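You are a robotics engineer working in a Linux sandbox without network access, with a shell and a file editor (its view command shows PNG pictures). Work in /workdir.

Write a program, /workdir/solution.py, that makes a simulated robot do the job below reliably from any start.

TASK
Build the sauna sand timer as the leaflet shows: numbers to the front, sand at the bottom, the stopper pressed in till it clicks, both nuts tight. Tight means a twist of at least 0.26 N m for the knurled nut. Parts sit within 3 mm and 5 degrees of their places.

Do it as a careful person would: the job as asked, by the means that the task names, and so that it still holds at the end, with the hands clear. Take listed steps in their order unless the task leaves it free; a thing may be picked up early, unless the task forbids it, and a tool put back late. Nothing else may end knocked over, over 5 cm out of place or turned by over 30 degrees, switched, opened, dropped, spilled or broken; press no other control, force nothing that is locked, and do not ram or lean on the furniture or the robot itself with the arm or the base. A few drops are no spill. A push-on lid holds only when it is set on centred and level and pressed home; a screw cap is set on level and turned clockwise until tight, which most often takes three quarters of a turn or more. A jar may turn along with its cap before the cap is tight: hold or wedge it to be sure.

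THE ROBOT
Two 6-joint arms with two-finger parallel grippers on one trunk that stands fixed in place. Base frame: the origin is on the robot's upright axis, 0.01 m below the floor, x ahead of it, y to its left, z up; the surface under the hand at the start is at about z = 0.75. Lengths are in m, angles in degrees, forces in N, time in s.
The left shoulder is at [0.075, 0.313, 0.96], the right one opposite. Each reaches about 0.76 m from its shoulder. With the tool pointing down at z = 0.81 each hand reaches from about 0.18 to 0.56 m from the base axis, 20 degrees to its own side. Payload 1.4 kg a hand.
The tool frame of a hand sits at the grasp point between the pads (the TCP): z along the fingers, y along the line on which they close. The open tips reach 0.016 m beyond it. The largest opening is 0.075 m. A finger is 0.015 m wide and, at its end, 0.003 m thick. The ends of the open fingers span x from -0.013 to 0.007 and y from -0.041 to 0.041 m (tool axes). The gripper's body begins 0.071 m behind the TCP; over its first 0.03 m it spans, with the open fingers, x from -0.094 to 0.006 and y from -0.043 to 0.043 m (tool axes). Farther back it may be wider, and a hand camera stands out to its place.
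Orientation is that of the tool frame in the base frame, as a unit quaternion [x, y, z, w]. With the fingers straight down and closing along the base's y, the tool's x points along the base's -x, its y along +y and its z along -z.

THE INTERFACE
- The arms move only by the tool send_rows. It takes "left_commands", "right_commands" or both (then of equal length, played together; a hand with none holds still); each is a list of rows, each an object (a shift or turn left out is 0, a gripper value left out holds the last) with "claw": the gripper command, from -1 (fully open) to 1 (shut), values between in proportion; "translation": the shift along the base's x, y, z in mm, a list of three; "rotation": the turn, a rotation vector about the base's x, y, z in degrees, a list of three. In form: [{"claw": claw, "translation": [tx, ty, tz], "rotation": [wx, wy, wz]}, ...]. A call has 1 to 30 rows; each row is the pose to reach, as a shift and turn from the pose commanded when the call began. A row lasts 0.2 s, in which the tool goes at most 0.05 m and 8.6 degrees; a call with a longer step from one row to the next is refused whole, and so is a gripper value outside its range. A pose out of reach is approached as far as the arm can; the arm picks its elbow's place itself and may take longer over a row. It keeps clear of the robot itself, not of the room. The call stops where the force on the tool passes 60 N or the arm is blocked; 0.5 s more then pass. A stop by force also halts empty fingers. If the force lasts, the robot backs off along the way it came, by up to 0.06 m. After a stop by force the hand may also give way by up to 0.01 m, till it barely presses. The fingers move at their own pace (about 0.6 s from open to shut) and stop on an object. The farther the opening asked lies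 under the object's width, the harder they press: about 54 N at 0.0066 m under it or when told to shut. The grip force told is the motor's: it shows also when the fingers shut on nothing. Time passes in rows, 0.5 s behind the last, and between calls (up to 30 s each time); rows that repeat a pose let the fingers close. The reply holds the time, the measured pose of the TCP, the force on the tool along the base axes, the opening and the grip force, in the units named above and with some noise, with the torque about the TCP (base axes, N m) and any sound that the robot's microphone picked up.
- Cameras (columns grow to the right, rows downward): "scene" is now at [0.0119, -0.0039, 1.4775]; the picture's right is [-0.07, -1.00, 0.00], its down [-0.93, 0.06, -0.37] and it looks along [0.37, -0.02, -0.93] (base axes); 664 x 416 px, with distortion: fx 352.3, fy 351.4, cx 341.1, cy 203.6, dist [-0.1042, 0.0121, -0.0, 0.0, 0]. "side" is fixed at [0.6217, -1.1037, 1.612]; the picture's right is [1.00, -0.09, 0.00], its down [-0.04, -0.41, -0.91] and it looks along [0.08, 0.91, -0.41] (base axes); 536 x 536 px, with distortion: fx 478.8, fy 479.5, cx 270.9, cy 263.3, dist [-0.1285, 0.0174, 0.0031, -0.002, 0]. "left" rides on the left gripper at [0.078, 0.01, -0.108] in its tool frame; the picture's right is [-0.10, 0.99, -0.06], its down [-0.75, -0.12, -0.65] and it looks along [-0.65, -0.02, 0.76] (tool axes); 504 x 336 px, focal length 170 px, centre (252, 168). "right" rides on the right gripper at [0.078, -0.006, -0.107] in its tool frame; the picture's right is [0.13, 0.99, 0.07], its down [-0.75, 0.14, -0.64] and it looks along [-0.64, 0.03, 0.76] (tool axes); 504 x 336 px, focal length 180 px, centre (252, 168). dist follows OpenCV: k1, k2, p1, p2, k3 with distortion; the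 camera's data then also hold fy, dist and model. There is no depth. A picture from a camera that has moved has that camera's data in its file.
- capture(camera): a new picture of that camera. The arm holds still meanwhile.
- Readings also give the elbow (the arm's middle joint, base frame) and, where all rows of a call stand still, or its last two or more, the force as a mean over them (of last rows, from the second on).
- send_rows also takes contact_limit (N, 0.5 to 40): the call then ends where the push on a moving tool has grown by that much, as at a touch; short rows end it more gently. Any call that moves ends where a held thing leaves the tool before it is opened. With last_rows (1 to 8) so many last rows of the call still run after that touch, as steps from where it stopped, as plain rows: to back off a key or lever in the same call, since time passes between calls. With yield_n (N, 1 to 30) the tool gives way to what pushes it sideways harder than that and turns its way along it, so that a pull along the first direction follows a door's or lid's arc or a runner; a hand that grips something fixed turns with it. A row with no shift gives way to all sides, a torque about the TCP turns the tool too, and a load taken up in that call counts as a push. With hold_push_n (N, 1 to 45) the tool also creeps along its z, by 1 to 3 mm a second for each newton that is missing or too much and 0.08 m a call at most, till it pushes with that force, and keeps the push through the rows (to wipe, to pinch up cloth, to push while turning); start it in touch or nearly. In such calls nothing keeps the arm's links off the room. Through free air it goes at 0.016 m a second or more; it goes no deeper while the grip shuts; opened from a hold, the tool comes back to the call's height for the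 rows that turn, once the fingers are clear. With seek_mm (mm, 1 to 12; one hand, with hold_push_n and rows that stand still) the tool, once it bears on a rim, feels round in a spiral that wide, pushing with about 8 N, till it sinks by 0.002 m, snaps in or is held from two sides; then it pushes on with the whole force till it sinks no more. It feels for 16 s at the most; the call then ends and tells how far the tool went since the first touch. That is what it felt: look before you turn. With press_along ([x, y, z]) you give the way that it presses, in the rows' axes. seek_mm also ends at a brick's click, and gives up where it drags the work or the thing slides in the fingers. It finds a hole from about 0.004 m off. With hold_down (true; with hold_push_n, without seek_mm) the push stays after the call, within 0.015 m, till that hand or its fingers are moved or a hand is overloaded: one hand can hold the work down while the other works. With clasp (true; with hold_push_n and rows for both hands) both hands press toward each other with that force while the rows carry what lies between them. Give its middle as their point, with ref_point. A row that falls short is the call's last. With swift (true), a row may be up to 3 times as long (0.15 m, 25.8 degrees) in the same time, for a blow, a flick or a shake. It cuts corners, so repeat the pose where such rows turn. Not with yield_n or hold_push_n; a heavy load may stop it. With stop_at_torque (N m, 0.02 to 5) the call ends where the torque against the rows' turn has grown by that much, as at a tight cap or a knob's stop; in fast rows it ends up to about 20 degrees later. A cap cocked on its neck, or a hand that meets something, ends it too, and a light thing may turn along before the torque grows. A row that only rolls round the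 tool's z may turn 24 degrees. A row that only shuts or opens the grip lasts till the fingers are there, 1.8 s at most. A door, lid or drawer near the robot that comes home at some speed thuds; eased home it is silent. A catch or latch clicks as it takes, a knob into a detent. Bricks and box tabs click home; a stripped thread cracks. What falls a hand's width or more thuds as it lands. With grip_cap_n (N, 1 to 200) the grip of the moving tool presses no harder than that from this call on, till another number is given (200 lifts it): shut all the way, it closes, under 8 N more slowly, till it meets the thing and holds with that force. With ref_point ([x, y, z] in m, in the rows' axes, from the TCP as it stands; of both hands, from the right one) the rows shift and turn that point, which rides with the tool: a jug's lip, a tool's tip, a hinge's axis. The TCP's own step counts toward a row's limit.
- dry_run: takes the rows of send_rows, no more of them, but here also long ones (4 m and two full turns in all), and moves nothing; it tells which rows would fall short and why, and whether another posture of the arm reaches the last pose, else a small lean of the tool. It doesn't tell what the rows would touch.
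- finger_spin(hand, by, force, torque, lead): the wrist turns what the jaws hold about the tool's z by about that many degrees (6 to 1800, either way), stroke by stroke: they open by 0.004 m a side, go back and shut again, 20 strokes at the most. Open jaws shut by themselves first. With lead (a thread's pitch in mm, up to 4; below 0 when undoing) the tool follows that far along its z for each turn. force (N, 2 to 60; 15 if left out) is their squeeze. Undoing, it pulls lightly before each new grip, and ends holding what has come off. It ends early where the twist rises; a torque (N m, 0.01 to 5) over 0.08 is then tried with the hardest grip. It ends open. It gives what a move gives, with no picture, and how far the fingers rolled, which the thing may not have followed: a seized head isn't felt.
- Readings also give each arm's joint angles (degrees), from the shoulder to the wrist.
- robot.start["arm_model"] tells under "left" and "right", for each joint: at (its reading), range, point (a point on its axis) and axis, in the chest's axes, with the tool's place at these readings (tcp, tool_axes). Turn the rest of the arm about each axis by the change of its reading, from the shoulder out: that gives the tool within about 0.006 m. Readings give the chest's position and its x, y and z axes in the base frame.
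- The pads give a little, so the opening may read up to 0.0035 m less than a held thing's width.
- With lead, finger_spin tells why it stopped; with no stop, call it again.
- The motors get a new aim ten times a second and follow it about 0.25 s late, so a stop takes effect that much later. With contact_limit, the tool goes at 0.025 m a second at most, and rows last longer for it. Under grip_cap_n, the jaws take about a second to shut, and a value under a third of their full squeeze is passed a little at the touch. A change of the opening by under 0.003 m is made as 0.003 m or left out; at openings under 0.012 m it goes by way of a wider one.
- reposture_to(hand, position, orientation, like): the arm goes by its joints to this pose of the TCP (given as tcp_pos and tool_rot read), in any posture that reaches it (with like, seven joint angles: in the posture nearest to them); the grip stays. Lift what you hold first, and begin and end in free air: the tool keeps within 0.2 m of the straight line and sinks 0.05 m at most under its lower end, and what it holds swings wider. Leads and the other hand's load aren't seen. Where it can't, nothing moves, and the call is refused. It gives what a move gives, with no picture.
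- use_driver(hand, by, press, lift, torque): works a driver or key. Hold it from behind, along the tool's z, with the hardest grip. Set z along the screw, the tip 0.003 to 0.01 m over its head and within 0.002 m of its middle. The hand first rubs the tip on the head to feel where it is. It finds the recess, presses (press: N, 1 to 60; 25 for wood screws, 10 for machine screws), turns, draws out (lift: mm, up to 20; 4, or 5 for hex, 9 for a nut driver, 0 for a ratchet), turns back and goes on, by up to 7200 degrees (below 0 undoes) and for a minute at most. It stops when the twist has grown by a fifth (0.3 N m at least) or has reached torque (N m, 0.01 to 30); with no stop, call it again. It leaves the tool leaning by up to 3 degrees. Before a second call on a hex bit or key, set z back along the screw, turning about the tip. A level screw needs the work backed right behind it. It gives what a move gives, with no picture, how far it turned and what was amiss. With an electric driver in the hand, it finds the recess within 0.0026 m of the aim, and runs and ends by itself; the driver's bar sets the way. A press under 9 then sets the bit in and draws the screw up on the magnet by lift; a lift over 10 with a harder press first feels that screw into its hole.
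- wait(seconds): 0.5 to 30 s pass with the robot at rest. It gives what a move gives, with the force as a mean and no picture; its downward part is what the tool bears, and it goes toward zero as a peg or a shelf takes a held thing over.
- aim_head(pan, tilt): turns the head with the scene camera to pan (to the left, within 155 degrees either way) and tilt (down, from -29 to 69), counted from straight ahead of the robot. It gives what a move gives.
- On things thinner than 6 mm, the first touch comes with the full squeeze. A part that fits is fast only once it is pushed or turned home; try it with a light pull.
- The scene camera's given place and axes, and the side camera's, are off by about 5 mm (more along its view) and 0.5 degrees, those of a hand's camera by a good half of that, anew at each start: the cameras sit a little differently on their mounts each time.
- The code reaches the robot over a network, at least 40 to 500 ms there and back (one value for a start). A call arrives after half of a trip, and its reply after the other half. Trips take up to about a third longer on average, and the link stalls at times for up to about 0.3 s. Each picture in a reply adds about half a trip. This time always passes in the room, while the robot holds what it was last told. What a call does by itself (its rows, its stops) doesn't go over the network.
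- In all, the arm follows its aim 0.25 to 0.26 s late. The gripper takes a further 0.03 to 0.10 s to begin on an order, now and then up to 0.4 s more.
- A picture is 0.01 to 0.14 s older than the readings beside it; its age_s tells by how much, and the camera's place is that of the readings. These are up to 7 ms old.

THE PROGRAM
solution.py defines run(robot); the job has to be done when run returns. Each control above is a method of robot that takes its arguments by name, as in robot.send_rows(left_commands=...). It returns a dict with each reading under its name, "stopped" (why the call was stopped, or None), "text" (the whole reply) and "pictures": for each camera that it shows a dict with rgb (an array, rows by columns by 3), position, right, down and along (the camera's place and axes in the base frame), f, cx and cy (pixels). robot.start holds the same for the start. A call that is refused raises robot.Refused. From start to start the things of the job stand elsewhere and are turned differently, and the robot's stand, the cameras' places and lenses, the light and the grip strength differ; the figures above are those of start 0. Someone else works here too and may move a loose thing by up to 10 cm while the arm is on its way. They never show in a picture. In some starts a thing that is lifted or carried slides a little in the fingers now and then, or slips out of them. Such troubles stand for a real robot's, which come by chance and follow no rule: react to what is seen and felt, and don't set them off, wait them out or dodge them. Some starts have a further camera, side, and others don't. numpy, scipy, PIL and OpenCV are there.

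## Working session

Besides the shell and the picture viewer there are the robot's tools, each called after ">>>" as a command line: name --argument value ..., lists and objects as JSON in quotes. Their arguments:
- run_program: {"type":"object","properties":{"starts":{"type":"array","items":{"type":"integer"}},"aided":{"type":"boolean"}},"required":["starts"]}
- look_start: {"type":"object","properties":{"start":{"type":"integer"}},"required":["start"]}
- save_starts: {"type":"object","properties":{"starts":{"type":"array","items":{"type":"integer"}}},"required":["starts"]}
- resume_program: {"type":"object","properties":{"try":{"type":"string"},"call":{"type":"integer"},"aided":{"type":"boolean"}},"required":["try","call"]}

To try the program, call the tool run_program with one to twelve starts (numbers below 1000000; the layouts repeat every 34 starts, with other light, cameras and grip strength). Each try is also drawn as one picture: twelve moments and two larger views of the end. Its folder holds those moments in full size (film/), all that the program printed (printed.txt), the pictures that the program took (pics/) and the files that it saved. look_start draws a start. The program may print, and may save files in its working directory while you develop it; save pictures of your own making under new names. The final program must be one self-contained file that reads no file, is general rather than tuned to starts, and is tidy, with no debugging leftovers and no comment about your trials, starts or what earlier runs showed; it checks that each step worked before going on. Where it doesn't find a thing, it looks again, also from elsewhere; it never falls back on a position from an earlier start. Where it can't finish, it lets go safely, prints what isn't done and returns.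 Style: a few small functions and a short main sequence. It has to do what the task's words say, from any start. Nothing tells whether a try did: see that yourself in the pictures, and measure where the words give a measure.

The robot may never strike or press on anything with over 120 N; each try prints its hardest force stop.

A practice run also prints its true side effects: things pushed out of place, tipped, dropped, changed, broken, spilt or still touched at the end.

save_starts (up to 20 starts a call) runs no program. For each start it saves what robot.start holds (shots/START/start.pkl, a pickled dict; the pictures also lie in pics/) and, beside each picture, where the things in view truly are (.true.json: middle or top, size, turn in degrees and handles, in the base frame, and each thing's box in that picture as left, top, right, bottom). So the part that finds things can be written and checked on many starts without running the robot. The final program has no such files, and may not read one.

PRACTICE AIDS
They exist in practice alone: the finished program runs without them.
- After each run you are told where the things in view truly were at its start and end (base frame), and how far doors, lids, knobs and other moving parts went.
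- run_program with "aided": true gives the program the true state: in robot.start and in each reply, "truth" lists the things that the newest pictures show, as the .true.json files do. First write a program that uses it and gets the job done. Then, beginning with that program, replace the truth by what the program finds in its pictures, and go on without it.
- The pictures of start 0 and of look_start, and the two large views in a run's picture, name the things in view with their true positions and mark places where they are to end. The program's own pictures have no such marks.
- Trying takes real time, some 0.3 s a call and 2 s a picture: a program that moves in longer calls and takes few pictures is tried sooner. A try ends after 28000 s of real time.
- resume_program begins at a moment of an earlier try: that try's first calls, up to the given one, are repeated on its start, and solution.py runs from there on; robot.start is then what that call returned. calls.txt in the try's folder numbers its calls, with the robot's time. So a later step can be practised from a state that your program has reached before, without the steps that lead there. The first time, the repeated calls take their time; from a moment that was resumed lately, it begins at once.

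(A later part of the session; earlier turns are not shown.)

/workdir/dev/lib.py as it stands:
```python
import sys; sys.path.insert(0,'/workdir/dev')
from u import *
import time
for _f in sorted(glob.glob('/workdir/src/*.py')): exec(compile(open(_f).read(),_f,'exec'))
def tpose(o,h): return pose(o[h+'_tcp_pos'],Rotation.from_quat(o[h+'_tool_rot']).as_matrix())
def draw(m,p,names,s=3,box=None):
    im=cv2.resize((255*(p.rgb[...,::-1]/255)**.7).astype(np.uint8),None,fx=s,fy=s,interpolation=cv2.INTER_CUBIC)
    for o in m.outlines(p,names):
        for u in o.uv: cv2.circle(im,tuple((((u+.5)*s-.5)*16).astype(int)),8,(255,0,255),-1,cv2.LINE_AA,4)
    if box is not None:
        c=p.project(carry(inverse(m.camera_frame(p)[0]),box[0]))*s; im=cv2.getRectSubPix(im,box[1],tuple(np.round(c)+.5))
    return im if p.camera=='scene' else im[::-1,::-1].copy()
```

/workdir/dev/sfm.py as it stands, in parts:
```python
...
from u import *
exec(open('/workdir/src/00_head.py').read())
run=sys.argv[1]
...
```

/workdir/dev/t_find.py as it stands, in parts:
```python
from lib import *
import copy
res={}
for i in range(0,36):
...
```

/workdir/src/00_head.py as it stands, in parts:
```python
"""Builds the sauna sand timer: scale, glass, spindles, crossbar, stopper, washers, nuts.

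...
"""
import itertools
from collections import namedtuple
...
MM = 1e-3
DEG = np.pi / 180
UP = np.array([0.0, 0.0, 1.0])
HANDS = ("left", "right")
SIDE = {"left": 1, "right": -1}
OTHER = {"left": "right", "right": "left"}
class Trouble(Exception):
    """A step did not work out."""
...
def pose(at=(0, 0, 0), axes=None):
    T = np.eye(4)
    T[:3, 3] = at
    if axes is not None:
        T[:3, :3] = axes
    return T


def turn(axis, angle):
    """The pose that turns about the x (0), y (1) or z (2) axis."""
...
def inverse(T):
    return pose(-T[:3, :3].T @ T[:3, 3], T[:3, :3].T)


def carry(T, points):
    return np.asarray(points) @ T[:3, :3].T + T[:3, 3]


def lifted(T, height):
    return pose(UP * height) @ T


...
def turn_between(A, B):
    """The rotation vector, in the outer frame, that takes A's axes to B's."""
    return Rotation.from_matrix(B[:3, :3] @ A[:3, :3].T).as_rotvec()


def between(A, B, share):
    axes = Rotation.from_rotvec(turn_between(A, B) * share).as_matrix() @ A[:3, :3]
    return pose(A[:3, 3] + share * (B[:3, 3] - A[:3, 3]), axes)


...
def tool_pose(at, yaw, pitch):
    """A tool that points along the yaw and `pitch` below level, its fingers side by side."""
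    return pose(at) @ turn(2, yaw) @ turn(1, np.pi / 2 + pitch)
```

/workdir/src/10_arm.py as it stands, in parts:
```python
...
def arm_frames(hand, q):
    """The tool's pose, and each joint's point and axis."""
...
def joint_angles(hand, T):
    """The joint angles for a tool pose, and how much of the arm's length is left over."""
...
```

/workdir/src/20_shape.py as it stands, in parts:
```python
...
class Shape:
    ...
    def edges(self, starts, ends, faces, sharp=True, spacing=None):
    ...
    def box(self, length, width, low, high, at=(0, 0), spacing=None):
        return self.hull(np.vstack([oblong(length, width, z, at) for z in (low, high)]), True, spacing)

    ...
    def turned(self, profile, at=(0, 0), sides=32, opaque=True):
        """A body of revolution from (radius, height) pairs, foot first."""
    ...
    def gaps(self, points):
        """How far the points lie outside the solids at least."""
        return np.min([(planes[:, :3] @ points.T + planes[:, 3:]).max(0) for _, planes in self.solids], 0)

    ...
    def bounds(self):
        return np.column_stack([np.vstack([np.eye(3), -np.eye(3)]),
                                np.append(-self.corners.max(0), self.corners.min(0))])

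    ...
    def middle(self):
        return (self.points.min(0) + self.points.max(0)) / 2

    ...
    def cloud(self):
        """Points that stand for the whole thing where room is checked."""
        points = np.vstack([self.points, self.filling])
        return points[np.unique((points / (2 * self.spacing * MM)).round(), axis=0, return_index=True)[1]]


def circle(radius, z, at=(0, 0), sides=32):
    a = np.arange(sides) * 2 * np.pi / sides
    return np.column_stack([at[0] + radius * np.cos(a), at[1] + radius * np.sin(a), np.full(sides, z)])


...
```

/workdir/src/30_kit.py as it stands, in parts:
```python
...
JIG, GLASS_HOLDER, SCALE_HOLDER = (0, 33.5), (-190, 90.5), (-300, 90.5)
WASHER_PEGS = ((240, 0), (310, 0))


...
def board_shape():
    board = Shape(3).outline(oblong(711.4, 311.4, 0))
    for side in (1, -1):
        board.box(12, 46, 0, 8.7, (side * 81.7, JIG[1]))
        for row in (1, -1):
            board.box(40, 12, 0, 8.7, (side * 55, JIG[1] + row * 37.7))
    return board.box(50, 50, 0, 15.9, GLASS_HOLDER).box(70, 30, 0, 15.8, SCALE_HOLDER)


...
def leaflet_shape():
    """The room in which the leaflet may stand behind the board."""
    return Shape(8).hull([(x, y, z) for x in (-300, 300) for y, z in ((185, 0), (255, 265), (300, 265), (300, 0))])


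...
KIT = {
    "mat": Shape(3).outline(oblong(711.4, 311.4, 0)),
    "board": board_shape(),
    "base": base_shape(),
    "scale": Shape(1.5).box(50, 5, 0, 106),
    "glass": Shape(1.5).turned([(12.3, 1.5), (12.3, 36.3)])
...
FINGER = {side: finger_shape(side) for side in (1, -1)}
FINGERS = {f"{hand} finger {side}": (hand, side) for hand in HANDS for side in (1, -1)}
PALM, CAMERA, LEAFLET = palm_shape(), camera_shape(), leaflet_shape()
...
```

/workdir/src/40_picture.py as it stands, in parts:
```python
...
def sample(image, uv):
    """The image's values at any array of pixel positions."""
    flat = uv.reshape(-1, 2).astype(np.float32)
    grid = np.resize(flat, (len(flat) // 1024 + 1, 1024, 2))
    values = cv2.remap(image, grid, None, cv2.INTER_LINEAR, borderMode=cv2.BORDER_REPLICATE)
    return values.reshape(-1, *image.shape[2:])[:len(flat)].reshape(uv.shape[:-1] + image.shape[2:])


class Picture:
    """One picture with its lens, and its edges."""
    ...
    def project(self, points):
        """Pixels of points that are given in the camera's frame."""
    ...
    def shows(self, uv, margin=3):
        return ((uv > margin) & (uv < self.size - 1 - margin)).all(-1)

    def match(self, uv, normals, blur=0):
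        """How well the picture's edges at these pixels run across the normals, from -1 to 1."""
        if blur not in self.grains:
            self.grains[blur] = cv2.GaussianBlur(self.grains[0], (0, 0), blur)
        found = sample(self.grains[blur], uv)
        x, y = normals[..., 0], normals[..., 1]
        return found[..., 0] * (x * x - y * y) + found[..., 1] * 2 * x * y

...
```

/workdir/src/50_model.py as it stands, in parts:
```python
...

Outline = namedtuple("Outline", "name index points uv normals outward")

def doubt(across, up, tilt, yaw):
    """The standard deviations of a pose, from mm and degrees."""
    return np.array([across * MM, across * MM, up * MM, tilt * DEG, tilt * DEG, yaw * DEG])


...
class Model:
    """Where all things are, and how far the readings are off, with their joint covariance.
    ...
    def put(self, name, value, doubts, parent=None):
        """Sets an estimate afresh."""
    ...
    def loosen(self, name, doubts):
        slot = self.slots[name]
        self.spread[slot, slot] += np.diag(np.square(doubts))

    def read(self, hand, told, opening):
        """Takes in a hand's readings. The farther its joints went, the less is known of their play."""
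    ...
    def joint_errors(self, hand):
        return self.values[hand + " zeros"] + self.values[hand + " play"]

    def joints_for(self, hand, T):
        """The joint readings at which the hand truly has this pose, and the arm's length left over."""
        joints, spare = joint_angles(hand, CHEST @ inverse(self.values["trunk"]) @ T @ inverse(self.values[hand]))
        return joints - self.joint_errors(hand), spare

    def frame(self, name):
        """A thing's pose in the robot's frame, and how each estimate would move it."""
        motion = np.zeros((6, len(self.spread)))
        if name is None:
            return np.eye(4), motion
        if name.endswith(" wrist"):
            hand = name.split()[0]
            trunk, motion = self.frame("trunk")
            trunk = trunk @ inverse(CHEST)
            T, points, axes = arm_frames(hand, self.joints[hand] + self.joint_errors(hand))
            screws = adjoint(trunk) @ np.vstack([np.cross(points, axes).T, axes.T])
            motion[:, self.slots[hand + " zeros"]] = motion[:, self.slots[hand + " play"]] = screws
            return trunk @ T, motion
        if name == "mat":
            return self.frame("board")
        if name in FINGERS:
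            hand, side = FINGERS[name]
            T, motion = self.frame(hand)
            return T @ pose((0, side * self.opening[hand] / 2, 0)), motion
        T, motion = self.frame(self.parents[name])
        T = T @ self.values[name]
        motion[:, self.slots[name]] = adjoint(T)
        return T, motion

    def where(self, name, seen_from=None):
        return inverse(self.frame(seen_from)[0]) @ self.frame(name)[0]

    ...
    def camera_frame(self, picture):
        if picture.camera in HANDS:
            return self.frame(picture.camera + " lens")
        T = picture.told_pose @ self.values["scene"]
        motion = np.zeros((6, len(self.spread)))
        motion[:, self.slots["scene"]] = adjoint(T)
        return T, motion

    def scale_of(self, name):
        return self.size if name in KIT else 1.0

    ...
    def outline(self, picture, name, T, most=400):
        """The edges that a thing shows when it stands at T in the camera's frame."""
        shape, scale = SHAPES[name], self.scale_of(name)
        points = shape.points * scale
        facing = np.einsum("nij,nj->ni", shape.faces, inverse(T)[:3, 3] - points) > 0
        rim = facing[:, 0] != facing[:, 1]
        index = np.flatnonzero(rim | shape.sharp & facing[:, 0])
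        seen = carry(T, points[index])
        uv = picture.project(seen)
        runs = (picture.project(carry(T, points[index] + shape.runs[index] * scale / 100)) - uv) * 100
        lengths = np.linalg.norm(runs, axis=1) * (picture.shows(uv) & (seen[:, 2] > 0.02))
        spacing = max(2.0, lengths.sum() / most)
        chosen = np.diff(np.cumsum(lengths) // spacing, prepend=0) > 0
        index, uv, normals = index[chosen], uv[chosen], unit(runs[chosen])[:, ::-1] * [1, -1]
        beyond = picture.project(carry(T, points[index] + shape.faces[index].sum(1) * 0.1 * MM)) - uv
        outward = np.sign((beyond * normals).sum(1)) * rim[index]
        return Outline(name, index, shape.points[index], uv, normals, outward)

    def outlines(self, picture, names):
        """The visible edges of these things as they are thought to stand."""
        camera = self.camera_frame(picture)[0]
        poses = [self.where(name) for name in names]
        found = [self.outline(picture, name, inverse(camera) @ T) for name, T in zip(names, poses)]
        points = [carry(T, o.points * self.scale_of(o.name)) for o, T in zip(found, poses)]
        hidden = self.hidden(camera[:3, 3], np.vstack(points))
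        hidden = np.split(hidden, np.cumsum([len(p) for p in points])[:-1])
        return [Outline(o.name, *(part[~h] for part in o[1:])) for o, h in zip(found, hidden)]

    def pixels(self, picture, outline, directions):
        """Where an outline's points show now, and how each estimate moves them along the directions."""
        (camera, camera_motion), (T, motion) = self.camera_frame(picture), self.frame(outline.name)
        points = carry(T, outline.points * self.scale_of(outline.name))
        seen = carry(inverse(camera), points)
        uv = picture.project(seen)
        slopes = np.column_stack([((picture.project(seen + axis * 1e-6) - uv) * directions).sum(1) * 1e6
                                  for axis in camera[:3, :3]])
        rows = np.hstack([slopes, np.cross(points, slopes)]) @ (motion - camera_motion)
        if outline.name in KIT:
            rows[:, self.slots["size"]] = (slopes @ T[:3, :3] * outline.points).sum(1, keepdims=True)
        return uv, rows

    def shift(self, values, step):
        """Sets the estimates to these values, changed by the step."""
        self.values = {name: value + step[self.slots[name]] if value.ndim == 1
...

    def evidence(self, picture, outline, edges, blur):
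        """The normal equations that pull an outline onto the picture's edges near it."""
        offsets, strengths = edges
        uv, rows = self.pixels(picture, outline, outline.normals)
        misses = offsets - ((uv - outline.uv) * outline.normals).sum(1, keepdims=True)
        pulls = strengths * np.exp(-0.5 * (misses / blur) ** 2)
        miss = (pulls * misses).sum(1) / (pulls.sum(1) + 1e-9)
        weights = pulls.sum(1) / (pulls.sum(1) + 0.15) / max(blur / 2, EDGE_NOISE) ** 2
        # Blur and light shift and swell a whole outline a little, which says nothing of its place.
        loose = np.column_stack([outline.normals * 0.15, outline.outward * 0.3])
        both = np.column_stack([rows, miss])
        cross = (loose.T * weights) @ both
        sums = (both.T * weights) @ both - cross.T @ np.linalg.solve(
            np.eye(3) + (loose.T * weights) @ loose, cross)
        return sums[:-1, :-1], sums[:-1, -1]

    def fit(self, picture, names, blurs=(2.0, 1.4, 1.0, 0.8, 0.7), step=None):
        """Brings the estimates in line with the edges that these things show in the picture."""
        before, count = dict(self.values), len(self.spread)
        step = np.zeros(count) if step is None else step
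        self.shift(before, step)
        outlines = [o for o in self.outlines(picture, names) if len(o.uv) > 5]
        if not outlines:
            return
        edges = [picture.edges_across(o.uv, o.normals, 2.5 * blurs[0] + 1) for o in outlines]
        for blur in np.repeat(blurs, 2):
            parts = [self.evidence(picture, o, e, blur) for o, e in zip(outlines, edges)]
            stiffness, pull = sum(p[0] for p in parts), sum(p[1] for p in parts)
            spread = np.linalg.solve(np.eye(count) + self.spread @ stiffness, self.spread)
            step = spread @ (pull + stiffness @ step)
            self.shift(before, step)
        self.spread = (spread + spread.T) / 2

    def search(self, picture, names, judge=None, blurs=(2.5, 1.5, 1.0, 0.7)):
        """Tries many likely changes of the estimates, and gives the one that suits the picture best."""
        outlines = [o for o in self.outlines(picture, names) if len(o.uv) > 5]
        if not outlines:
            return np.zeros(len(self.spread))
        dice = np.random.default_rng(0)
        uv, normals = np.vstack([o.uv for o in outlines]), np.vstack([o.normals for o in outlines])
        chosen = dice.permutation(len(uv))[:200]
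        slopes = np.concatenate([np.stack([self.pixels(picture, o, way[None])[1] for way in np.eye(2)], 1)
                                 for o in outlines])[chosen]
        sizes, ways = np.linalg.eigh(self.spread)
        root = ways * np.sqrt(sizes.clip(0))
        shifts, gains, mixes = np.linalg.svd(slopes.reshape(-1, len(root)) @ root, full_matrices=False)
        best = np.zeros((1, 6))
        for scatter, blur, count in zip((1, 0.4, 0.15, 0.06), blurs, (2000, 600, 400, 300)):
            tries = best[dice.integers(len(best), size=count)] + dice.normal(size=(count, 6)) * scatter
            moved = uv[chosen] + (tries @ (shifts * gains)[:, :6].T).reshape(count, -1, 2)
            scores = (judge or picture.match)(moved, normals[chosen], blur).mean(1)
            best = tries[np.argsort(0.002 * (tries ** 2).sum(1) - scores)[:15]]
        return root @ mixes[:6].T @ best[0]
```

View /workdir/pics/b.png

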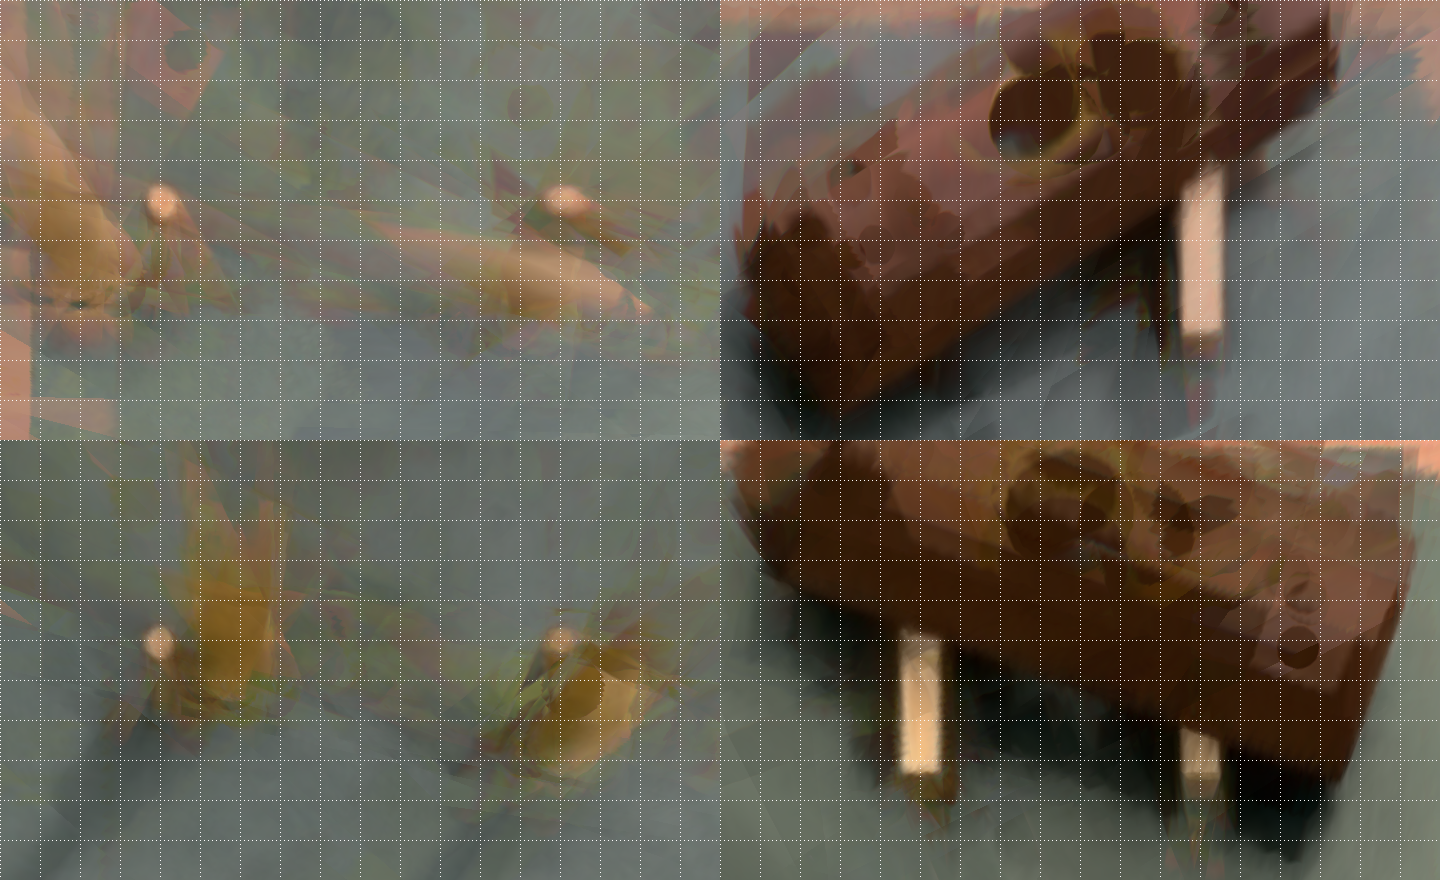

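```bash
cd /workdir && export OMP_NUM_THREADS=1 OPENBLAS_NUM_THREADS=1 && python - <<'EOF'
p='/workdir/src/30_kit.py'; s=open(p).read()
s=s.replace('''WASHER_PEGS = ((240, 0), (310, 0))
''','''SPINDLE_PEGS, WASHER_PEGS, RAILS = ((-290, -50), (-190, -50)), ((240, 0), (310, 0)), ((210, 97), (280, 97))
''')
s=s.replace('''    return board.box(50, 50''','''    for spindle_peg, washer_peg, rail in zip(SPINDLE_PEGS, WASHER_PEGS, RAILS):
        board.turned([(3.6, 0), (3.6, 30)], spindle_peg, 16).turned([(7, 0), (7, 8)], washer_peg, 16)
        board.box(10, 60, 0, 8, rail)
    return board.box(50, 50''')
s=s.replace("((185, 0), (255, 265), (300, 265), (300, 0))","((195, 0), (265, 255), (300, 255), (300, 0))")
open(p,'w').write(s)
p='/workdir/src/20_shape.py'; s=open(p).read()
s=s.replace('''        return np.column_stack([np.vstack([np.eye(3), -np.eye(3)]),
                                np.append(-self.corners.max(0), self.corners.min(0))])''','''        """The planes of the box round the whole thing."""
        points = np.vstack([self.points, self.corners])
        return np.column_stack([np.vstack([np.eye(3), -np.eye(3)]), np.append(-points.max(0), points.min(0))])''')
s=s.replace('''        return np.min([(planes[:, :3] @ points.T + planes[:, 3:]).max(0) for _, planes in self.solids], 0)''','''        return np.min([beyond(planes, points) for _, planes in self.solids], 0)''')
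s=s.replace('''def circle(''','''def beyond(planes, points):
    return (planes[:, :3] @ points.T + planes[:, 3:]).max(0)


def circle(''')
s=s.replace("points = np.vstack([self.points, self.filling])","points = np.vstack([self.corners, self.points, self.filling])")
open(p,'w').write(s)

p='/workdir/src/50_model.py'; s=open(p).read()
s=s.replace('"name index points uv normals outward"','"picture name points uv normals outward"')
s=s.replace("beyond = picture.project","past = picture.project").replace("np.sign((beyond * normals)","np.sign((past * normals)")
s=s.replace("return Outline(name, index, shape.points[index]","return Outline(picture, name, shape.points[index]")
a=s.index("    def outlines("); b=s.index("    def pixels(")
s=s[:a]+'''    def outlines(self, pictures, names):
        """The visible edges of these things as they are thought to stand."""
        poses, visible = [self.where(name) for name in names], []
        for picture in pictures:
            camera = self.camera_frame(picture)[0]
            found = [self.outline(picture, name, inverse(camera) @ T) for name, T in zip(names, poses)]
            points = [carry(T, o.points * self.scale_of(o.name)) for o, T in zip(found, poses)]
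            hidden = self.hidden(camera[:3, 3], np.vstack(points))
            hidden = np.split(hidden, np.cumsum([len(p) for p in points])[:-1])
            visible += [Outline(*o[:2], *(part[~h] for part in o[2:]))
                        for o, h in zip(found, hidden) if (~h).sum() > 5]
        return visible

'''+s[b:]
s=s.replace('''    def pixels(self, picture, outline, directions):
        """Where an outline's points show now, and how each estimate moves them along the directions."""
''','''    def pixels(self, outline, directions):
        """Where an outline's points show now, and how each estimate moves them along the directions."""
        picture = outline.picture
''')
s=s.replace("def evidence(self, picture, outline,","def evidence(self, outline,").replace("self.pixels(picture, outline,","self.pixels(outline,").replace("self.pixels(picture, o,","self.pixels(o,").replace("self.evidence(picture, o,","self.evidence(o,")
s=s.replace("def fit(self, picture,","def fit(self, pictures,").replace("[o for o in self.outlines(picture, names) if len(o.uv) > 5]","self.outlines(pictures, names)").replace("[picture.edges_across","[o.picture.edges_across").replace("show in the picture.","show in the pictures.")
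a=s.index("    def search(")
s=s[:a]+'''    def search(self, pictures, names, judge=Picture.match, blurs=(2.5, 1.5, 1.0, 0.7)):
        """Tries many likely changes of the estimates, and gives the one that suits the pictures best."""
        outlines = self.outlines(pictures, names)
        if not outlines:
            return np.zeros(len(self.spread))
        every = sum(len(o.uv) for o in outlines) // 250 + 1
        uv, normals, slopes, sources = (np.concatenate(parts)[::every] for parts in zip(*(
            (o.uv, o.normals, np.stack([self.pixels(o, way[None])[1] for way in np.eye(2)], 1),
             np.full(len(o.uv), pictures.index(o.picture))) for o in outlines)))
        sizes, ways = np.linalg.eigh(self.spread)
        root = ways * np.sqrt(sizes.clip(0))
        shifts, gains, mixes = np.linalg.svd(slopes.reshape(-1, len(root)) @ root, full_matrices=False)
        best, dice = np.zeros((1, 6)), np.random.default_rng(0)
        for scatter, blur, count in zip((1, 0.4, 0.15, 0.06), blurs, (2000, 600, 400, 300)):
            tries = best[dice.integers(len(best), size=count)] + dice.normal(size=(count, 6)) * scatter
            tries = np.vstack([best, tries])
            moved = uv + (tries @ (shifts * gains)[:, :6].T).reshape(len(tries), -1, 2)
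            scores = sum(judge(pictures[i], moved[:, sources == i], normals[sources == i], blur).sum(1)
                         for i in set(sources)) / len(uv)
            best = tries[np.argsort(0.002 * (tries ** 2).sum(1) - scores)[:15]]
        return root @ mixes[:6].T @ best[0]

    def copy(self):
        return copy.deepcopy(self)

    def adopt(self, other):
        vars(self).update(vars(other))


'''
open(p,'w').write(s)
p='/workdir/src/00_head.py'; s=open(p).read()
s=s.replace("import itertools","import copy\nimport itertools")
open(p,'w').write(s)
EOF
cat > src/55_find.py <<'EOF'
# ---------------------------------------------------------------- finding things in pictures

# Red over green, blue over green and brightness, as logarithms and against the mat: mean and spread.
COLOURS = {
    "scale": ((0.28, -0.3, 0.1), (0.16, 0.33, 0.6)),
    "glass": ((0.62, -0.3, -0.2), (0.18, 0.3, 0.5)),
    "spindle": ((0.35, -0.5, 0.1), (0.12, 0.3, 0.5)),
    "crossbar": ((0.45, -0.27, -0.3), (0.15, 0.2, 0.5)),
    "stopper": ((0.13, 0.02, -0.95), (0.1, 0.12, 0.45)),
    "washer": ((0.11, 0.0, 0.5), (0.07, 0.1, 0.45)),
    "nut": ((0.3, -0.85, 0.0), (0.12, 0.3, 0.5)),
}
# How well the outline of a part matches at the least where it really is.
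CLEAR = {"scale": 0.4, "glass": 0.22, "spindle": 0.4, "crossbar": 0.45, "stopper": 0.55, "washer": 0.45,
         "nut": 0.45, "base": 0.45}


def kind(name):
    return name.split()[0]


def grid(half_x, half_y, step):
    x, y = (np.arange(-(half // step), half // step + 1) * step for half in (half_x, half_y))
    return np.stack(np.meshgrid(x, y, [0.0]), -1).reshape(-1, 3)


def shown(model, picture, name, points):
    """The pixels of those points, given in a thing's frame, that the picture shows."""
    camera, points = model.camera_frame(picture)[0], carry(model.where(name), points)
    seen = carry(inverse(camera), points)
    uv = picture.project(seen)
    return uv[picture.shows(uv) & (seen[:, 2] > 0) & ~model.hidden(camera[:3, 3], points)]


def sighting(model, pictures, name):
    """How well a thing's edges show where it is thought to be; NaN if it is out of sight."""
    matches = [m for o in model.outlines(pictures, [name]) for m in o.picture.match(o.uv, o.normals)]
    return np.mean(matches) if len(matches) >= 10 else np.nan


def is_seen(model, pictures, name):
    return sighting(model, pictures, name) > CLEAR[kind(name)]


def find_mat(model, picture):
    """A camera's first fit, which may start far off: by the mat's colour, then by its edges."""
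    rough, step = model.copy(), 0
    for blurs in ((14, 8, 4, 2), (6, 4, 2, 1.5), (4, 3, 2, 1.5)):
        step = step + rough.search([picture], ["mat"], Picture.mat_edge, blurs)
        rough.shift(model.values, step)
        rough.spread = rough.spread / 5
    names = [name for name in KIT if name in model.values]
    model.fit([picture], names, step=step + rough.search([picture], names))


def align(model, picture, unsure=()):
    """Fits the model to all that the picture shows, but for things that are no longer there."""
    names = [name for name in KIT if name in model.values and name not in unsure]
    names += [name for name, (hand, _) in FINGERS.items() if hand == picture.camera]
    step, trial = model.search([picture], names), model.copy()
    trial.shift(model.values, step)
    there = [o.name for o in trial.outlines([picture], names) if picture.match(o.uv, o.normals, 1.0).mean() > 0.15]
    if there:
        model.fit([picture], there, step=step)
    mat = shown(model, picture, "board", grid(0.32, 0.135, 0.015))
    if len(mat) > 50:
        model.mat_tint[picture.camera] = np.median(sample(picture.tint, mat), 0)


def refit(model, pictures, name, doubts):
    """A copy of the model with a thing that may have shifted by so much fitted anew."""
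    trial = model.copy()
    trial.loosen(name, doubts)
    trial.fit(pictures, [name], step=trial.search(pictures, [name]))
    return trial


def likeness(model, picture, name):
    """Per pixel, from 0 to 1, how like the part's colour it is, where no other thing accounts for that."""
    mean, spread = np.array(COLOURS[kind(name)], np.float32)
    like = np.exp(-0.5 * (((picture.tint - model.mat_tint[picture.camera] - mean) / spread) ** 2).sum(2))
    unexplained, camera = np.ones_like(like), inverse(model.camera_frame(picture)[0])
    for other in set(KIT) & set(model.values) - {name}:
        T = camera @ model.where(other)
        for corners, _ in KIT[other].solids:
            seen = carry(T, corners * model.size)
            if seen[:, 2].min() > 0.03:
                cv2.fillConvexPoly(unexplained, cv2.convexHull(picture.project(seen).round().astype(np.int32)), 0.3)
    return like * unexplained


def resting_poses(name, fallen=False):
    """The ways in which a part can rest on the mat."""
    shape = KIT[name]
    yaws = [turn(2, a * DEG) for a in range(-88, 272, 8)]
    if not fallen:
        return yaws[:23] if name in ("scale", "crossbar") else [np.eye(4)]
    lying = pose((0, shape.middle[2], shape.points[:, 1].max())) @ turn(0, np.pi / 2)
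    return [pose(2 * shape.middle) @ turn(0, np.pi)] + [yaw @ lying for yaw in yaws]


def candidates(model, picture, name, rests, near, within):
    """The poses on the board near a point that suit the part's colour and outline, the best first."""
    shape, size, like = KIT[name], model.size, likeness(model, picture, name)
    board = inverse(model.camera_frame(picture)[0]) @ model.where("board")
    filling = shape.filling[np.random.default_rng(0).permutation(len(shape.filling))[:20]] * size
    tiles, shifts, found = grid(within + 0.016, within + 0.016, 0.032), grid(0.0165, 0.0165, 0.002), []
    for tile in tiles[np.linalg.norm(tiles, axis=1) < within + 0.022] + near:
        uv = picture.project(carry(board, tile + shifts + UP * carry(rests[0], filling)[:, 2].mean()))
        if (sample(like, uv) * picture.shows(uv) > 0.3).sum() < 10:
            continue
        for rest in rests:
            T, moves = board @ pose(tile) @ rest, (shifts @ board[:3, :3].T)[:, None]
            colour = sample(like, picture.project(carry(T, filling) + moves)).mean(1)
            kept = np.flatnonzero(colour > 0.2)
            outline = model.outline(picture, name, T, most=60) if len(kept) else None
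            if outline and len(outline.uv) > 8:
                uv = picture.project(carry(T, outline.points * size) + moves[kept])
                scores = (picture.match(uv, outline.normals, 0.7) * picture.shows(uv)).mean(1) + colour[kept] / 2
                best = kept[scores.argmax()]
                found.append((scores.max(), colour[best], pose(tile + shifts[best]) @ rest))
    return [(colour, T) for _, colour, T in sorted(found, key=lambda f: -f[0])]


def locate(model, picture, name, near, within, fallen=False):
    """Looks for a part within some distance of a point of the board. Says if it was found."""
    trials = []
    for colour, T in candidates(model, picture, name, resting_poses(name, fallen), near, within)[:6]:
        trial = model.copy()
        trial.put(name, T, RESTING_DOUBT.get(kind(name), doubt(3, 0.1, 0.1, 0)), "board")
        trial.fit([picture], [name], (1.4, 1.0, 0.7))
        if is_seen(trial, [picture], name):
            trials.append((sighting(trial, [picture], name) + colour / 2, trial))
    if trials:
        model.adopt(max(trials, key=lambda t: t[0])[1])
    return bool(trials)


RESTING_DOUBT = {"scale": doubt(3, 1, 2, 5), "glass": doubt(3, 1, 0.5, 0), "crossbar": doubt(3, 2, 3, 5),
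                 "washer": doubt(3, 0.5, 0.5, 0)}


EOF
cat > src/60_room.py <<'EOF'
# ---------------------------------------------------------------- reach and room

def ease(model, hand, T):
    """From 0 at the edge of the arm's reach to 1 well inside it; below 0 out of reach."""
    joints, spare = model.joints_for(hand, T)
    slack = np.minimum(joints - JOINT_LOW, JOINT_HIGH - joints) - np.array([4, 4, 4, 4, 15, 4]) * DEG
    return min(1.0, (spare - 0.006) / 0.04, slack.min() / (12 * DEG))


def hand_pieces(opening):
    return [(PALM, np.eye(4)), (CAMERA, np.eye(4))] + [(FINGER[s], pose((0, s * opening / 2, 0))) for s in (1, -1)]


class Room:
    """All that a hand could run into, as points."""

    def __init__(self, model, hand, ignore=()):
        self.model, self.hand, self.floor = model, hand, model.where("board")[2, 3]
        names = [n for n in KIT if n in model.values and n not in ignore and model.parents[n] != hand]
        clouds = [carry(model.where(n), KIT[n].cloud * model.size) for n in names]
        clouds.append(carry(model.where("board"), LEAFLET.cloud))
        self.points = np.vstack(clouds)
        if OTHER[hand] not in ignore:
            self.add_hand(model.where(OTHER[hand]), model.opening[OTHER[hand]])

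    def add_hand(self, T, opening):
        self.points = np.vstack([self.points] + [carry(T @ at, shape.cloud) for shape, at in hand_pieces(opening)])

    def gap(self, T, opening, load=None):
        """The room round the hand at this pose, up to 30 mm. A load is a part's name and its pose in the hand."""
        points, gap = carry(inverse(T), self.points), 0.03
        for shape, at in hand_pieces(opening):
            spare = 0.0 if shape in FINGER.values() else 0.006
            local = points - at[:3, 3]
            near = local[beyond(shape.bounds, local) < gap + spare]
            gap = min(gap, carry(T @ at, shape.corners)[:, 2].min() - self.floor - spare,
                      shape.gaps(near).min(initial=1) - spare)
        if load:
            local = carry(inverse(load[1]), points) / self.model.size
            gap = min(gap, beyond(KIT[load[0]].bounds, local).min(),
                      carry(T @ load[1], KIT[load[0]].cloud)[:, 2].min() - self.floor)
        return gap


EOF
cat > src/65_rig.py <<'EOF'
# ---------------------------------------------------------------- moving and looking

FRICTION_LAG = np.array([0.27, 0.6, 0.6, 0.55, 0.4, 0.35]) * DEG
PARKED = {hand: tool_pose((0.3, 0.53 * SIDE[hand], 1.0), 30 * SIDE[hand] * DEG, 70 * DEG) for hand in HANDS}


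def line(A, B, step):
    """Poses from A to B, without A, a step or four degrees apart."""
    length = max(np.linalg.norm((B - A)[:3, 3]) / step, np.linalg.norm(turn_between(A, B)) / (4 * DEG))
    return [between(A, B, share) for share in np.linspace(0, 1, int(length) + 2)[1:]]


class Rig:
    """The robot together with the model. All poses are true ones, not the readings."""

    def __init__(self, robot):
        self.robot, self.model, self.told = robot, Model(), {}
        self.take_in(robot.start)
        self.aim = dict(self.told)
        self.lag = {hand: np.outer((-1, 1), FRICTION_LAG) for hand in HANDS}
        self.parked = set()

    def take_in(self, reply):
        self.reply = reply
        for hand in HANDS:
            axes = Rotation.from_quat(reply[hand + "_tool_rot"]).as_matrix()
            self.told[hand] = pose(reply[hand + "_tcp_pos"], axes)
            self.model.read(hand, self.told[hand], reply[hand + "_gripper_width"])

    def force(self, hand):
        return np.array(self.reply[hand + "_ft_force"])

    def load(self, hand):
        """The part in a hand and its pose there, if any."""
        return next(((n, self.model.values[n]) for n in KIT if self.model.parents.get(n) == hand), None)

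    def picture(self, camera):
        picture = Picture(camera, self.robot.capture(camera=camera)["pictures"][camera])
        if camera in HANDS and camera + " lens" not in self.model.values:
            self.model.put(camera + " lens", inverse(self.told[camera]) @ picture.told_pose,
                           doubt(2.5, 3.5, 0.35, 0.35), camera)
        return picture

    def look(self, *cameras, unsure=()):
        pictures = [self.picture(camera) for camera in cameras]
        for picture in pictures:
            align(self.model, picture, unsure)
        return pictures

    def send(self, hand, aims, claw=None, **options):
        """Sends poses as rows, with more rows between those that lie too far apart."""
        poses = []
        for A, B in zip([self.aim[hand]] + aims, aims):
            count = int(max(np.linalg.norm((B - A)[:3, 3]) / 0.048, np.linalg.norm(turn_between(A, B)) / (8.2 * DEG)))
            poses += [between(A, B, share) for share in np.linspace(0, 1, count + 2)[1:]]
        for first in range(0, len(poses), 20):
            chunk, start = poses[first:first + 20], self.aim[hand]
            rows = [{"translation": ((T - start)[:3, 3] / MM).tolist(),
                     "rotation": (turn_between(start, T) / DEG).tolist(),
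                     **({} if claw is None else {"claw": claw})} for T in chunk]
            self.take_in(self.robot.send_rows(**{hand + "_commands": rows}, **options))
            self.aim[hand] = chunk[-1]
            if self.reply["stopped"] or "out of reach" in self.reply["text"]:
                self.aim[hand] = self.told[hand]
                raise Trouble(self.reply["stopped"] or f"the {hand} hand fell short")

    def drive(self, hand, path, learn=False):
        """Goes through these joint readings, each joint's command leading by what its friction takes."""
        at, command = self.model.joints[hand], joint_angles(hand, self.aim[hand])[0]
        lag, ways, aims = self.lag[hand], np.zeros(6), []
        for joints in path:
            moves = np.abs(joints - at) > 0.04 * DEG
            ways = np.where(moves, np.sign(joints - at), ways)
            command = np.where(moves, joints + np.where(ways > 0, lag[1], lag[0]), command)
            at = np.where(moves, joints, at)
            aims.append(arm_frames(hand, command)[0])
        self.parked.discard(hand)
        self.send(hand, aims)
        if learn:
            lag += 0.5 * (ways == [[-1], [1]]) * (at - self.model.joints[hand]).clip(-0.4 * DEG, 0.4 * DEG)

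    def follow(self, hand, poses, learn=False):
        path, spares = zip(*(self.model.joints_for(hand, T) for T in poses))
        if min(spares) < 0.002 or np.any((path < JOINT_LOW + 1.5 * DEG) | (path > JOINT_HIGH - 1.5 * DEG)):
            raise Trouble(f"the {hand} hand can't reach there")
        self.drive(hand, path, learn)

    def slide(self, hand, T, step=0.012, learn=True):
        """Moves in a straight line."""
        self.follow(hand, line(self.model.where(hand), T, step), learn)

    def settle(self, hand, T, within=1.0 * MM):
        for _ in range(4):
            self.slide(hand, T)
            if np.linalg.norm((T - self.model.where(hand))[:3, 3]) < within:
                break

    def route(self, hand, T, height):
        """A way through the joints to a pose, that rises to a height in between."""
        stops, path = [self.model.joints[hand]], []
        for end in (self.model.where(hand), T):
            joints = self.model.joints_for(hand, lifted(end, max(0, height - end[2, 3])))[0]
            stops.append(joints.clip(JOINT_LOW + np.array([4, 4, 30, 4, 4, 4]) * DEG, JOINT_HIGH - 4 * DEG))
        stops.append(self.model.joints_for(hand, T)[0])
        for a, b in zip(stops, stops[1:]):
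            A, B = arm_frames(hand, a)[0], arm_frames(hand, b)[0]
            length = max(np.linalg.norm((B - A)[:3, 3]) / 0.03, np.abs(b - a).max() / (7 * DEG))
            path += list(np.linspace(a, b, int(length + 1.99))[1:])
        return path or stops[-1:]

    def travel(self, hand, T):
        """Goes to a pose by the lowest way that keeps clear of everything."""
        model, room, load = self.model, Room(self.model, hand), self.load(hand)
        ends = [(end[:3, 3], room.gap(end, model.opening[hand], load)) for end in (model.where(hand), T)]

        def lack(joints):
            at = model.hand_at(hand, joints)
            needed = min(0.02, *(gap - 0.003 + 0.1 * np.linalg.norm(at[:3, 3] - end) for end, gap in ends))
            return needed - room.gap(at, model.opening[hand], load)

        routes = []
        for height in room.floor + np.arange(0.05, 0.4, 0.04):
            path = self.route(hand, T, height)
            routes.append((max(map(lack, path)), path))
            if routes[-1][0] <= 0:
                break
        worst, path = min(routes, key=lambda route: route[0])
        if worst > 0.008:
            raise Trouble(f"the {hand} hand has no clear way")
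        self.drive(hand, path)

    def park(self, hand):
        if hand not in self.parked:
            self.travel(hand, PARKED[hand])
            self.parked.add(hand)

    def open(self, hand, opening):
        self.send(hand, [self.aim[hand]], claw=max(-1.0, 1 - 2 * opening / FULL_OPENING))

    def shut(self, hand, squeeze):
        self.send(hand, [self.aim[hand]], claw=1.0, grip_cap_n=squeeze)


EOF
python - <<'EOF'
p='/workdir/src/50_model.py'; s=open(p).read()
s=s.replace('''    def frame(self, name):''','''    def hand_at(self, hand, joints):
        """The hand's true pose at these joint readings."""
        T = arm_frames(hand, joints + self.joint_errors(hand))[0]
        return self.values["trunk"] @ inverse(CHEST) @ T @ self.values[hand]

    def frame(self, name):''')
open(p,'w').write(s)
EOF
cat > src/70_survey.py <<'EOF'
# ---------------------------------------------------------------- the first look round

# Where on the board the kit keeps each part (mm), and how far from there to look first.
HOMES = {
    "glass": ((*GLASS_HOLDER, 2), 10), "scale": ((*SCALE_HOLDER, 1), 45), "crossbar": ((245, 97, 8), 45),
    "washer 1": ((*WASHER_PEGS[0], 8), 10), "washer 2": ((*WASHER_PEGS[1], 8), 10),
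    "spindle 1": ((*SPINDLE_PEGS[1], 0), 45), "spindle 2": ((*SPINDLE_PEGS[0], 0), 45),
    "stopper": ((140, -40, 0), 80), "nut 1": ((260, -85, 0), 110), "nut 2": ((260, -85, 0), 110),
}


def find_board(rig):
    """Finds the board and the base with the head camera, and leaves the head turned to them."""
    for pan, tilt in ((5, 55), (25, 50), (-20, 50), (5, 40)):
        rig.take_in(rig.robot.aim_head(pan=pan, tilt=tilt))
        model, picture = rig.model.copy(), rig.picture("scene")
        ahead = turn(2, pan * DEG) @ pose((0.47, 0, 0.752)) @ turn(2, -np.pi / 2)
        model.put("board", ahead, doubt(80, 8, 0, 10))
        model.put("base", pose(np.array((*JIG, 0)) * MM * model.size), doubt(1.5, 0, 0, 0.5), "board")
        find_mat(model, picture)
        if is_seen(model, [picture], "base"):
            align(model, picture)
            rig.model.adopt(model)
            return picture
    raise Trouble("the kit is nowhere to be seen")


def calibrate(rig, hand):
    """Learns how a hand and its camera really sit, from a few views of the board."""
    model = rig.model
    for index, (x, y, z, yaw, pitch) in enumerate(((200, -60, 230, 25, 70), (130, -30, 190, 55, 50),
                                                   (240, 0, 180, -5, 60))):
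        view = tool_pose(np.array((-x * SIDE[hand], y, z)) * MM, (90 - yaw * SIDE[hand]) * DEG, pitch * DEG)
        rig.travel(hand, model.where("board") @ view)
        picture = rig.picture(hand)
        if index == 0:
            fingers = [name for name in FINGERS if name.startswith(hand)]
            model.fit([picture], fingers, step=model.search([picture], fingers))
            find_mat(model, picture)
        align(model, picture)


def survey(rig):
    for hand in HANDS:
        rig.drive(hand, rig.route(hand, PARKED[hand], PARKED[hand][2, 3]))
    picture = find_board(rig)
    for name, (home, within) in HOMES.items():
        locate(rig.model, picture, name, np.array(home) * MM * rig.model.size, within * MM)
    for hand in ("right", "left"):
        calibrate(rig, hand)


EOF
cat > dev/dbg.py <<'EOF'

# ---- practice harness
import pickle, time, traceback, base64, zlib, os
np.set_printoptions(precision=2, suppress=True, linewidth=200)
_LOG = []; _TXT = open('log.txt', 'w')
def say(*a): print(f'[{_Spy.calls}]', *a, file=_TXT, flush=True)
class _Spy:
    calls = 0
    def __init__(s, robot): s.r = robot; s.start = robot.start; s.Refused = robot.Refused
    def __getattr__(s, n):
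        def f(**kw):
            o = getattr(s.r, n)(**kw); _Spy.calls += 1
            _LOG.append(('call', _Spy.calls, n, kw, dict(o)))
            if n != 'capture':
                extra = [l for l in o['text'].split('\n') if not l.startswith(('clock', 'left_', 'right_', 'chest', 'head pan', 'left joints', 'right joints', 'truth'))]
                if extra: say('TEXT', extra)
            return o
        return f
_RIG = [None]
def snap(tag):
    rig = _RIG[0]; d = {k: v for k, v in vars(rig).items() if k not in ('robot', 'model', 'reply')}
    _LOG.append(('snap', _Spy.calls, tag, copy.deepcopy(vars(rig.model)), copy.deepcopy(d)))
_send = Rig.send
def _s(self, *a, **k):
    snap('send'); return _send(self, *a, **k)
Rig.send = _s
_pic = Rig.picture
def _p(self, *a, **k):
    snap('pic'); return _pic(self, *a, **k)
Rig.picture = _p
_init = Rig.__init__
def _i(self, robot):
    _init(self, robot); _RIG[0] = self
    if _STATE:
        _Spy.calls, m, d = pickle.loads(zlib.decompress(base64.b64decode(_STATE))); vars(self.model).update(m); vars(self).update(d); self.take_in(robot.start)
Rig.__init__ = _i
def _trace(name):
    g = globals()[name]
    def f(*a, **k):
        args = [x for x in a if isinstance(x, str)]; t = time.process_time(); snap(name + ' ' + ' '.join(args)); say('>', name, *args)
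        try: r = g(*a, **k)
        except Trouble as e: say('!', name, *args, e); raise
        if isinstance(r, (bool, np.bool_)): say('<', name, *args, r)
        return r
    globals()[name] = f
for _n in _TRACE:
    if _n in globals(): _trace(_n)
_run = run
def run(robot):
    _LOG.append(('call', 0, 'start', {}, dict(robot.start)))
    try: _run(_Spy(robot))
    except Exception: say(traceback.format_exc()); print(traceback.format_exc()[-600:])
    finally:
        snap('end'); say('cpu', round(time.process_time())); pickle.dump(_LOG, open('log.pkl', 'wb'))
EOF
cat > dev/build.py <<'EOF'
# build.py [final] | [extra.py] [resume RUN CALL]
import sys,glob,pickle,zlib,base64,re
a=sys.argv[1:]; s=''.join(open(f).read() for f in sorted(glob.glob('/workdir/src/*.py')))
if 'final' in a:
    s=re.sub(r'^ *say\(.*\n','',s,flags=re.M).rstrip()+'\n'
else:
    for f in a:
        if f.endswith('.py'): s+='\n'+open(f).read()
    st=''
    if 'resume' in a:
        run,c=a[a.index('resume')+1:][:2]; L=pickle.load(open(f'/workdir/runs/{run}/log.pkl','rb'))
        e=[x for x in L if x[0]=='snap' and x[1]==int(c) and x[2] not in('send','pic')] or [x for x in L if x[0]=='snap' and x[1]==int(c)]
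        st=base64.b64encode(zlib.compress(pickle.dumps((e[0][1],e[0][3],e[0][4])))).decode(); print('state',e[0][2])
    s+=f'\n_STATE={st!r}\n_TRACE="survey locate calibrate mount take hand_over insert let_go press_stopper tighten find confirm watch set_down".split()\n'+open('/workdir/dev/dbg.py').read()
open('/workdir/solution.py','w').write(s); compile(s,'s','exec')
EOF
cat > dev/m1.py <<'EOF'
def run(robot):
    rig = Rig(robot); survey(rig)
EOF
python - <<'EOF'
p='/workdir/dev/lib.py'; s=open(p).read()
s=s.replace("m.outlines(p,names)","m.outlines([p],names)").replace("import time\n","import time\nsay=print\n")
s+='''
def rundir(r): return sorted(glob.glob(f'/workdir/runs/{r}'))[-1] if '_' in r else sorted(glob.glob(f'/workdir/runs/*_start{r}'))[-1]
def load(r): return pickle.load(open(rundir(r)+'/log.pkl','rb'))
def model_of(e):
    m=Model(); vars(m).update(copy.deepcopy(e[3])); return m
def views(L):
    "call number, picture, and the model as it was when the arm next moved"
    for i,e in enumerate(L):
        if e[0]=='call' and e[2]=='capture':
            s=next(x for x in L[i:] if x[0]=='snap' and x[2] in('send','end'))
            yield e[1],(lambda e=e:Picture(e[3]['camera'],e[4]['pictures'][e[3]['camera']])),s,e[4].get('truth')
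def true_err(m,TT):
    out={}
    for n in KIT:
        c=[T for t,T in TT.items() if kind(t)==kind(n)]
        if n in m.values and c and n not in('board','base'):
            E=m.where(n,'base'); out[n]=min(((E[:3,3]-(inverse(TT['base'])@T)[:3,3])*1000 for T in c),key=np.linalg.norm)
    return out
'''
open(p,'w').write(s)
EOF
python dev/build.py dev/m1.py
```

```text
(no output)
```

>>> run_program --starts '[29,24]' --aided true

```text
start 29: the program ran to its end; ended at 27 s after 16 calls; force stops 0; side effects: none; picture: runs/011_start29/film.png
truly, at the start (base frame, m): minute scale middle [0.56, 0.296, 0.799], turned -93.0 degrees; sand glass middle [0.553, 0.194, 0.804], turned 150.0 degrees; spindle middle [0.422, 0.316, 0.794], turned 42.0 degrees; spindle middle [0.404, 0.207, 0.794], turned 136.0 degrees; timer crossbar middle [0.545, -0.206, 0.762], turned -60.0 degrees; timer washer middle [0.447, -0.202, 0.757], turned -79.0 degrees; timer washer middle [0.445, -0.268, 0.757], turned 115.0 degrees; rubber stopper middle [0.418, -0.076, 0.759], turned 150.0 degrees; knurled nut middle [0.362, -0.173, 0.756], turned -134.0 degrees; knurled nut middle [0.326, -0.28, 0.756], turned 142.0 degrees; timer base middle [0.49, 0.02, 0.816], turned -93.0 degrees; sand timer kit board middle [0.46, 0.022, 0.756], turned -93.0 degrees
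truly, at the end (base frame, m): minute scale middle [0.56, 0.296, 0.799], turned -93.0 degrees; sand glass middle [0.553, 0.194, 0.804], turned 150.0 degrees; spindle middle [0.422, 0.316, 0.794], turned 42.0 degrees; spindle middle [0.404, 0.207, 0.794], turned 136.0 degrees; timer crossbar middle [0.545, -0.206, 0.762], turned -60.0 degrees; timer washer middle [0.447, -0.202, 0.757], turned -79.0 degrees; timer washer middle [0.445, -0.268, 0.757], turned 115.0 degrees; rubber stopper middle [0.418, -0.076, 0.759], turned 150.0 degrees; knurled nut middle [0.362, -0.173, 0.756], turned -134.0 degrees; knurled nut middle [0.326, -0.28, 0.756], turned 142.0 degrees; timer base middle [0.49, 0.02, 0.816], turned -93.0 degrees; sand timer kit board middle [0.46, 0.022, 0.756], turned -93.0 degrees; timer leaflet middle [0.788, 0.091, 0.869], turned -84.0 degrees; pail handle middle [0.349, -0.199, 0.491], turned -93.0 degrees

start 24: the program ran to its end; ended at 37 s after 16 calls; force stops 0; side effects: none; picture: runs/011_start24/film.png
truly, at the start (base frame, m): minute scale middle [0.519, 0.315, 0.799], turned 90.0 degrees; sand glass middle [0.518, 0.207, 0.804], turned -24.0 degrees; spindle middle [0.389, 0.277, 0.794], turned -160.0 degrees; spindle middle [0.36, 0.218, 0.794], turned -31.0 degrees; timer crossbar middle [0.528, -0.238, 0.758], turned 35.0 degrees; timer washer middle [0.431, -0.218, 0.755], turned 100.0 degrees; timer washer middle [0.433, -0.286, 0.755], turned -97.0 degrees; rubber stopper middle [0.372, -0.134, 0.756], turned -164.0 degrees; knurled nut middle [0.348, -0.203, 0.753], turned 97.0 degrees; knurled nut middle [0.357, -0.262, 0.753], turned -97.0 degrees; sand timer kit board middle [0.431, 0.019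, 0.753], turned -90.0 degrees; timer base middle [0.463, 0.02, 0.817], turned -90.0 degrees
truly, at the end (base frame, m): minute scale middle [0.519, 0.315, 0.799], turned 90.0 degrees; sand glass middle [0.518, 0.207, 0.804], turned -24.0 degrees; spindle middle [0.389, 0.277, 0.794], turned -160.0 degrees; spindle middle [0.36, 0.218, 0.794], turned -31.0 degrees; timer crossbar middle [0.528, -0.238, 0.758], turned 35.0 degrees; timer washer middle [0.431, -0.218, 0.755], turned 100.0 degrees; timer washer middle [0.433, -0.286, 0.755], turned -97.0 degrees; rubber stopper middle [0.372, -0.134, 0.756], turned -164.0 degrees; knurled nut middle [0.348, -0.203, 0.753], turned 97.0 degrees; knurled nut middle [0.357, -0.262, 0.753], turned -97.0 degrees; timer base middle [0.463, 0.02, 0.817], turned -90.0 degrees; sand timer kit board middle [0.431, 0.019, 0.753], turned -90.0 degrees; timer leaflet middle [0.754, -0.055, 0.865], turned -92.0 degrees; pail hoop middle [0.477, -0.218, 0.484], turned 0.0 degrees; pail handle middle [0.328, -0.219, 0.488], turned -90.0 degrees
```

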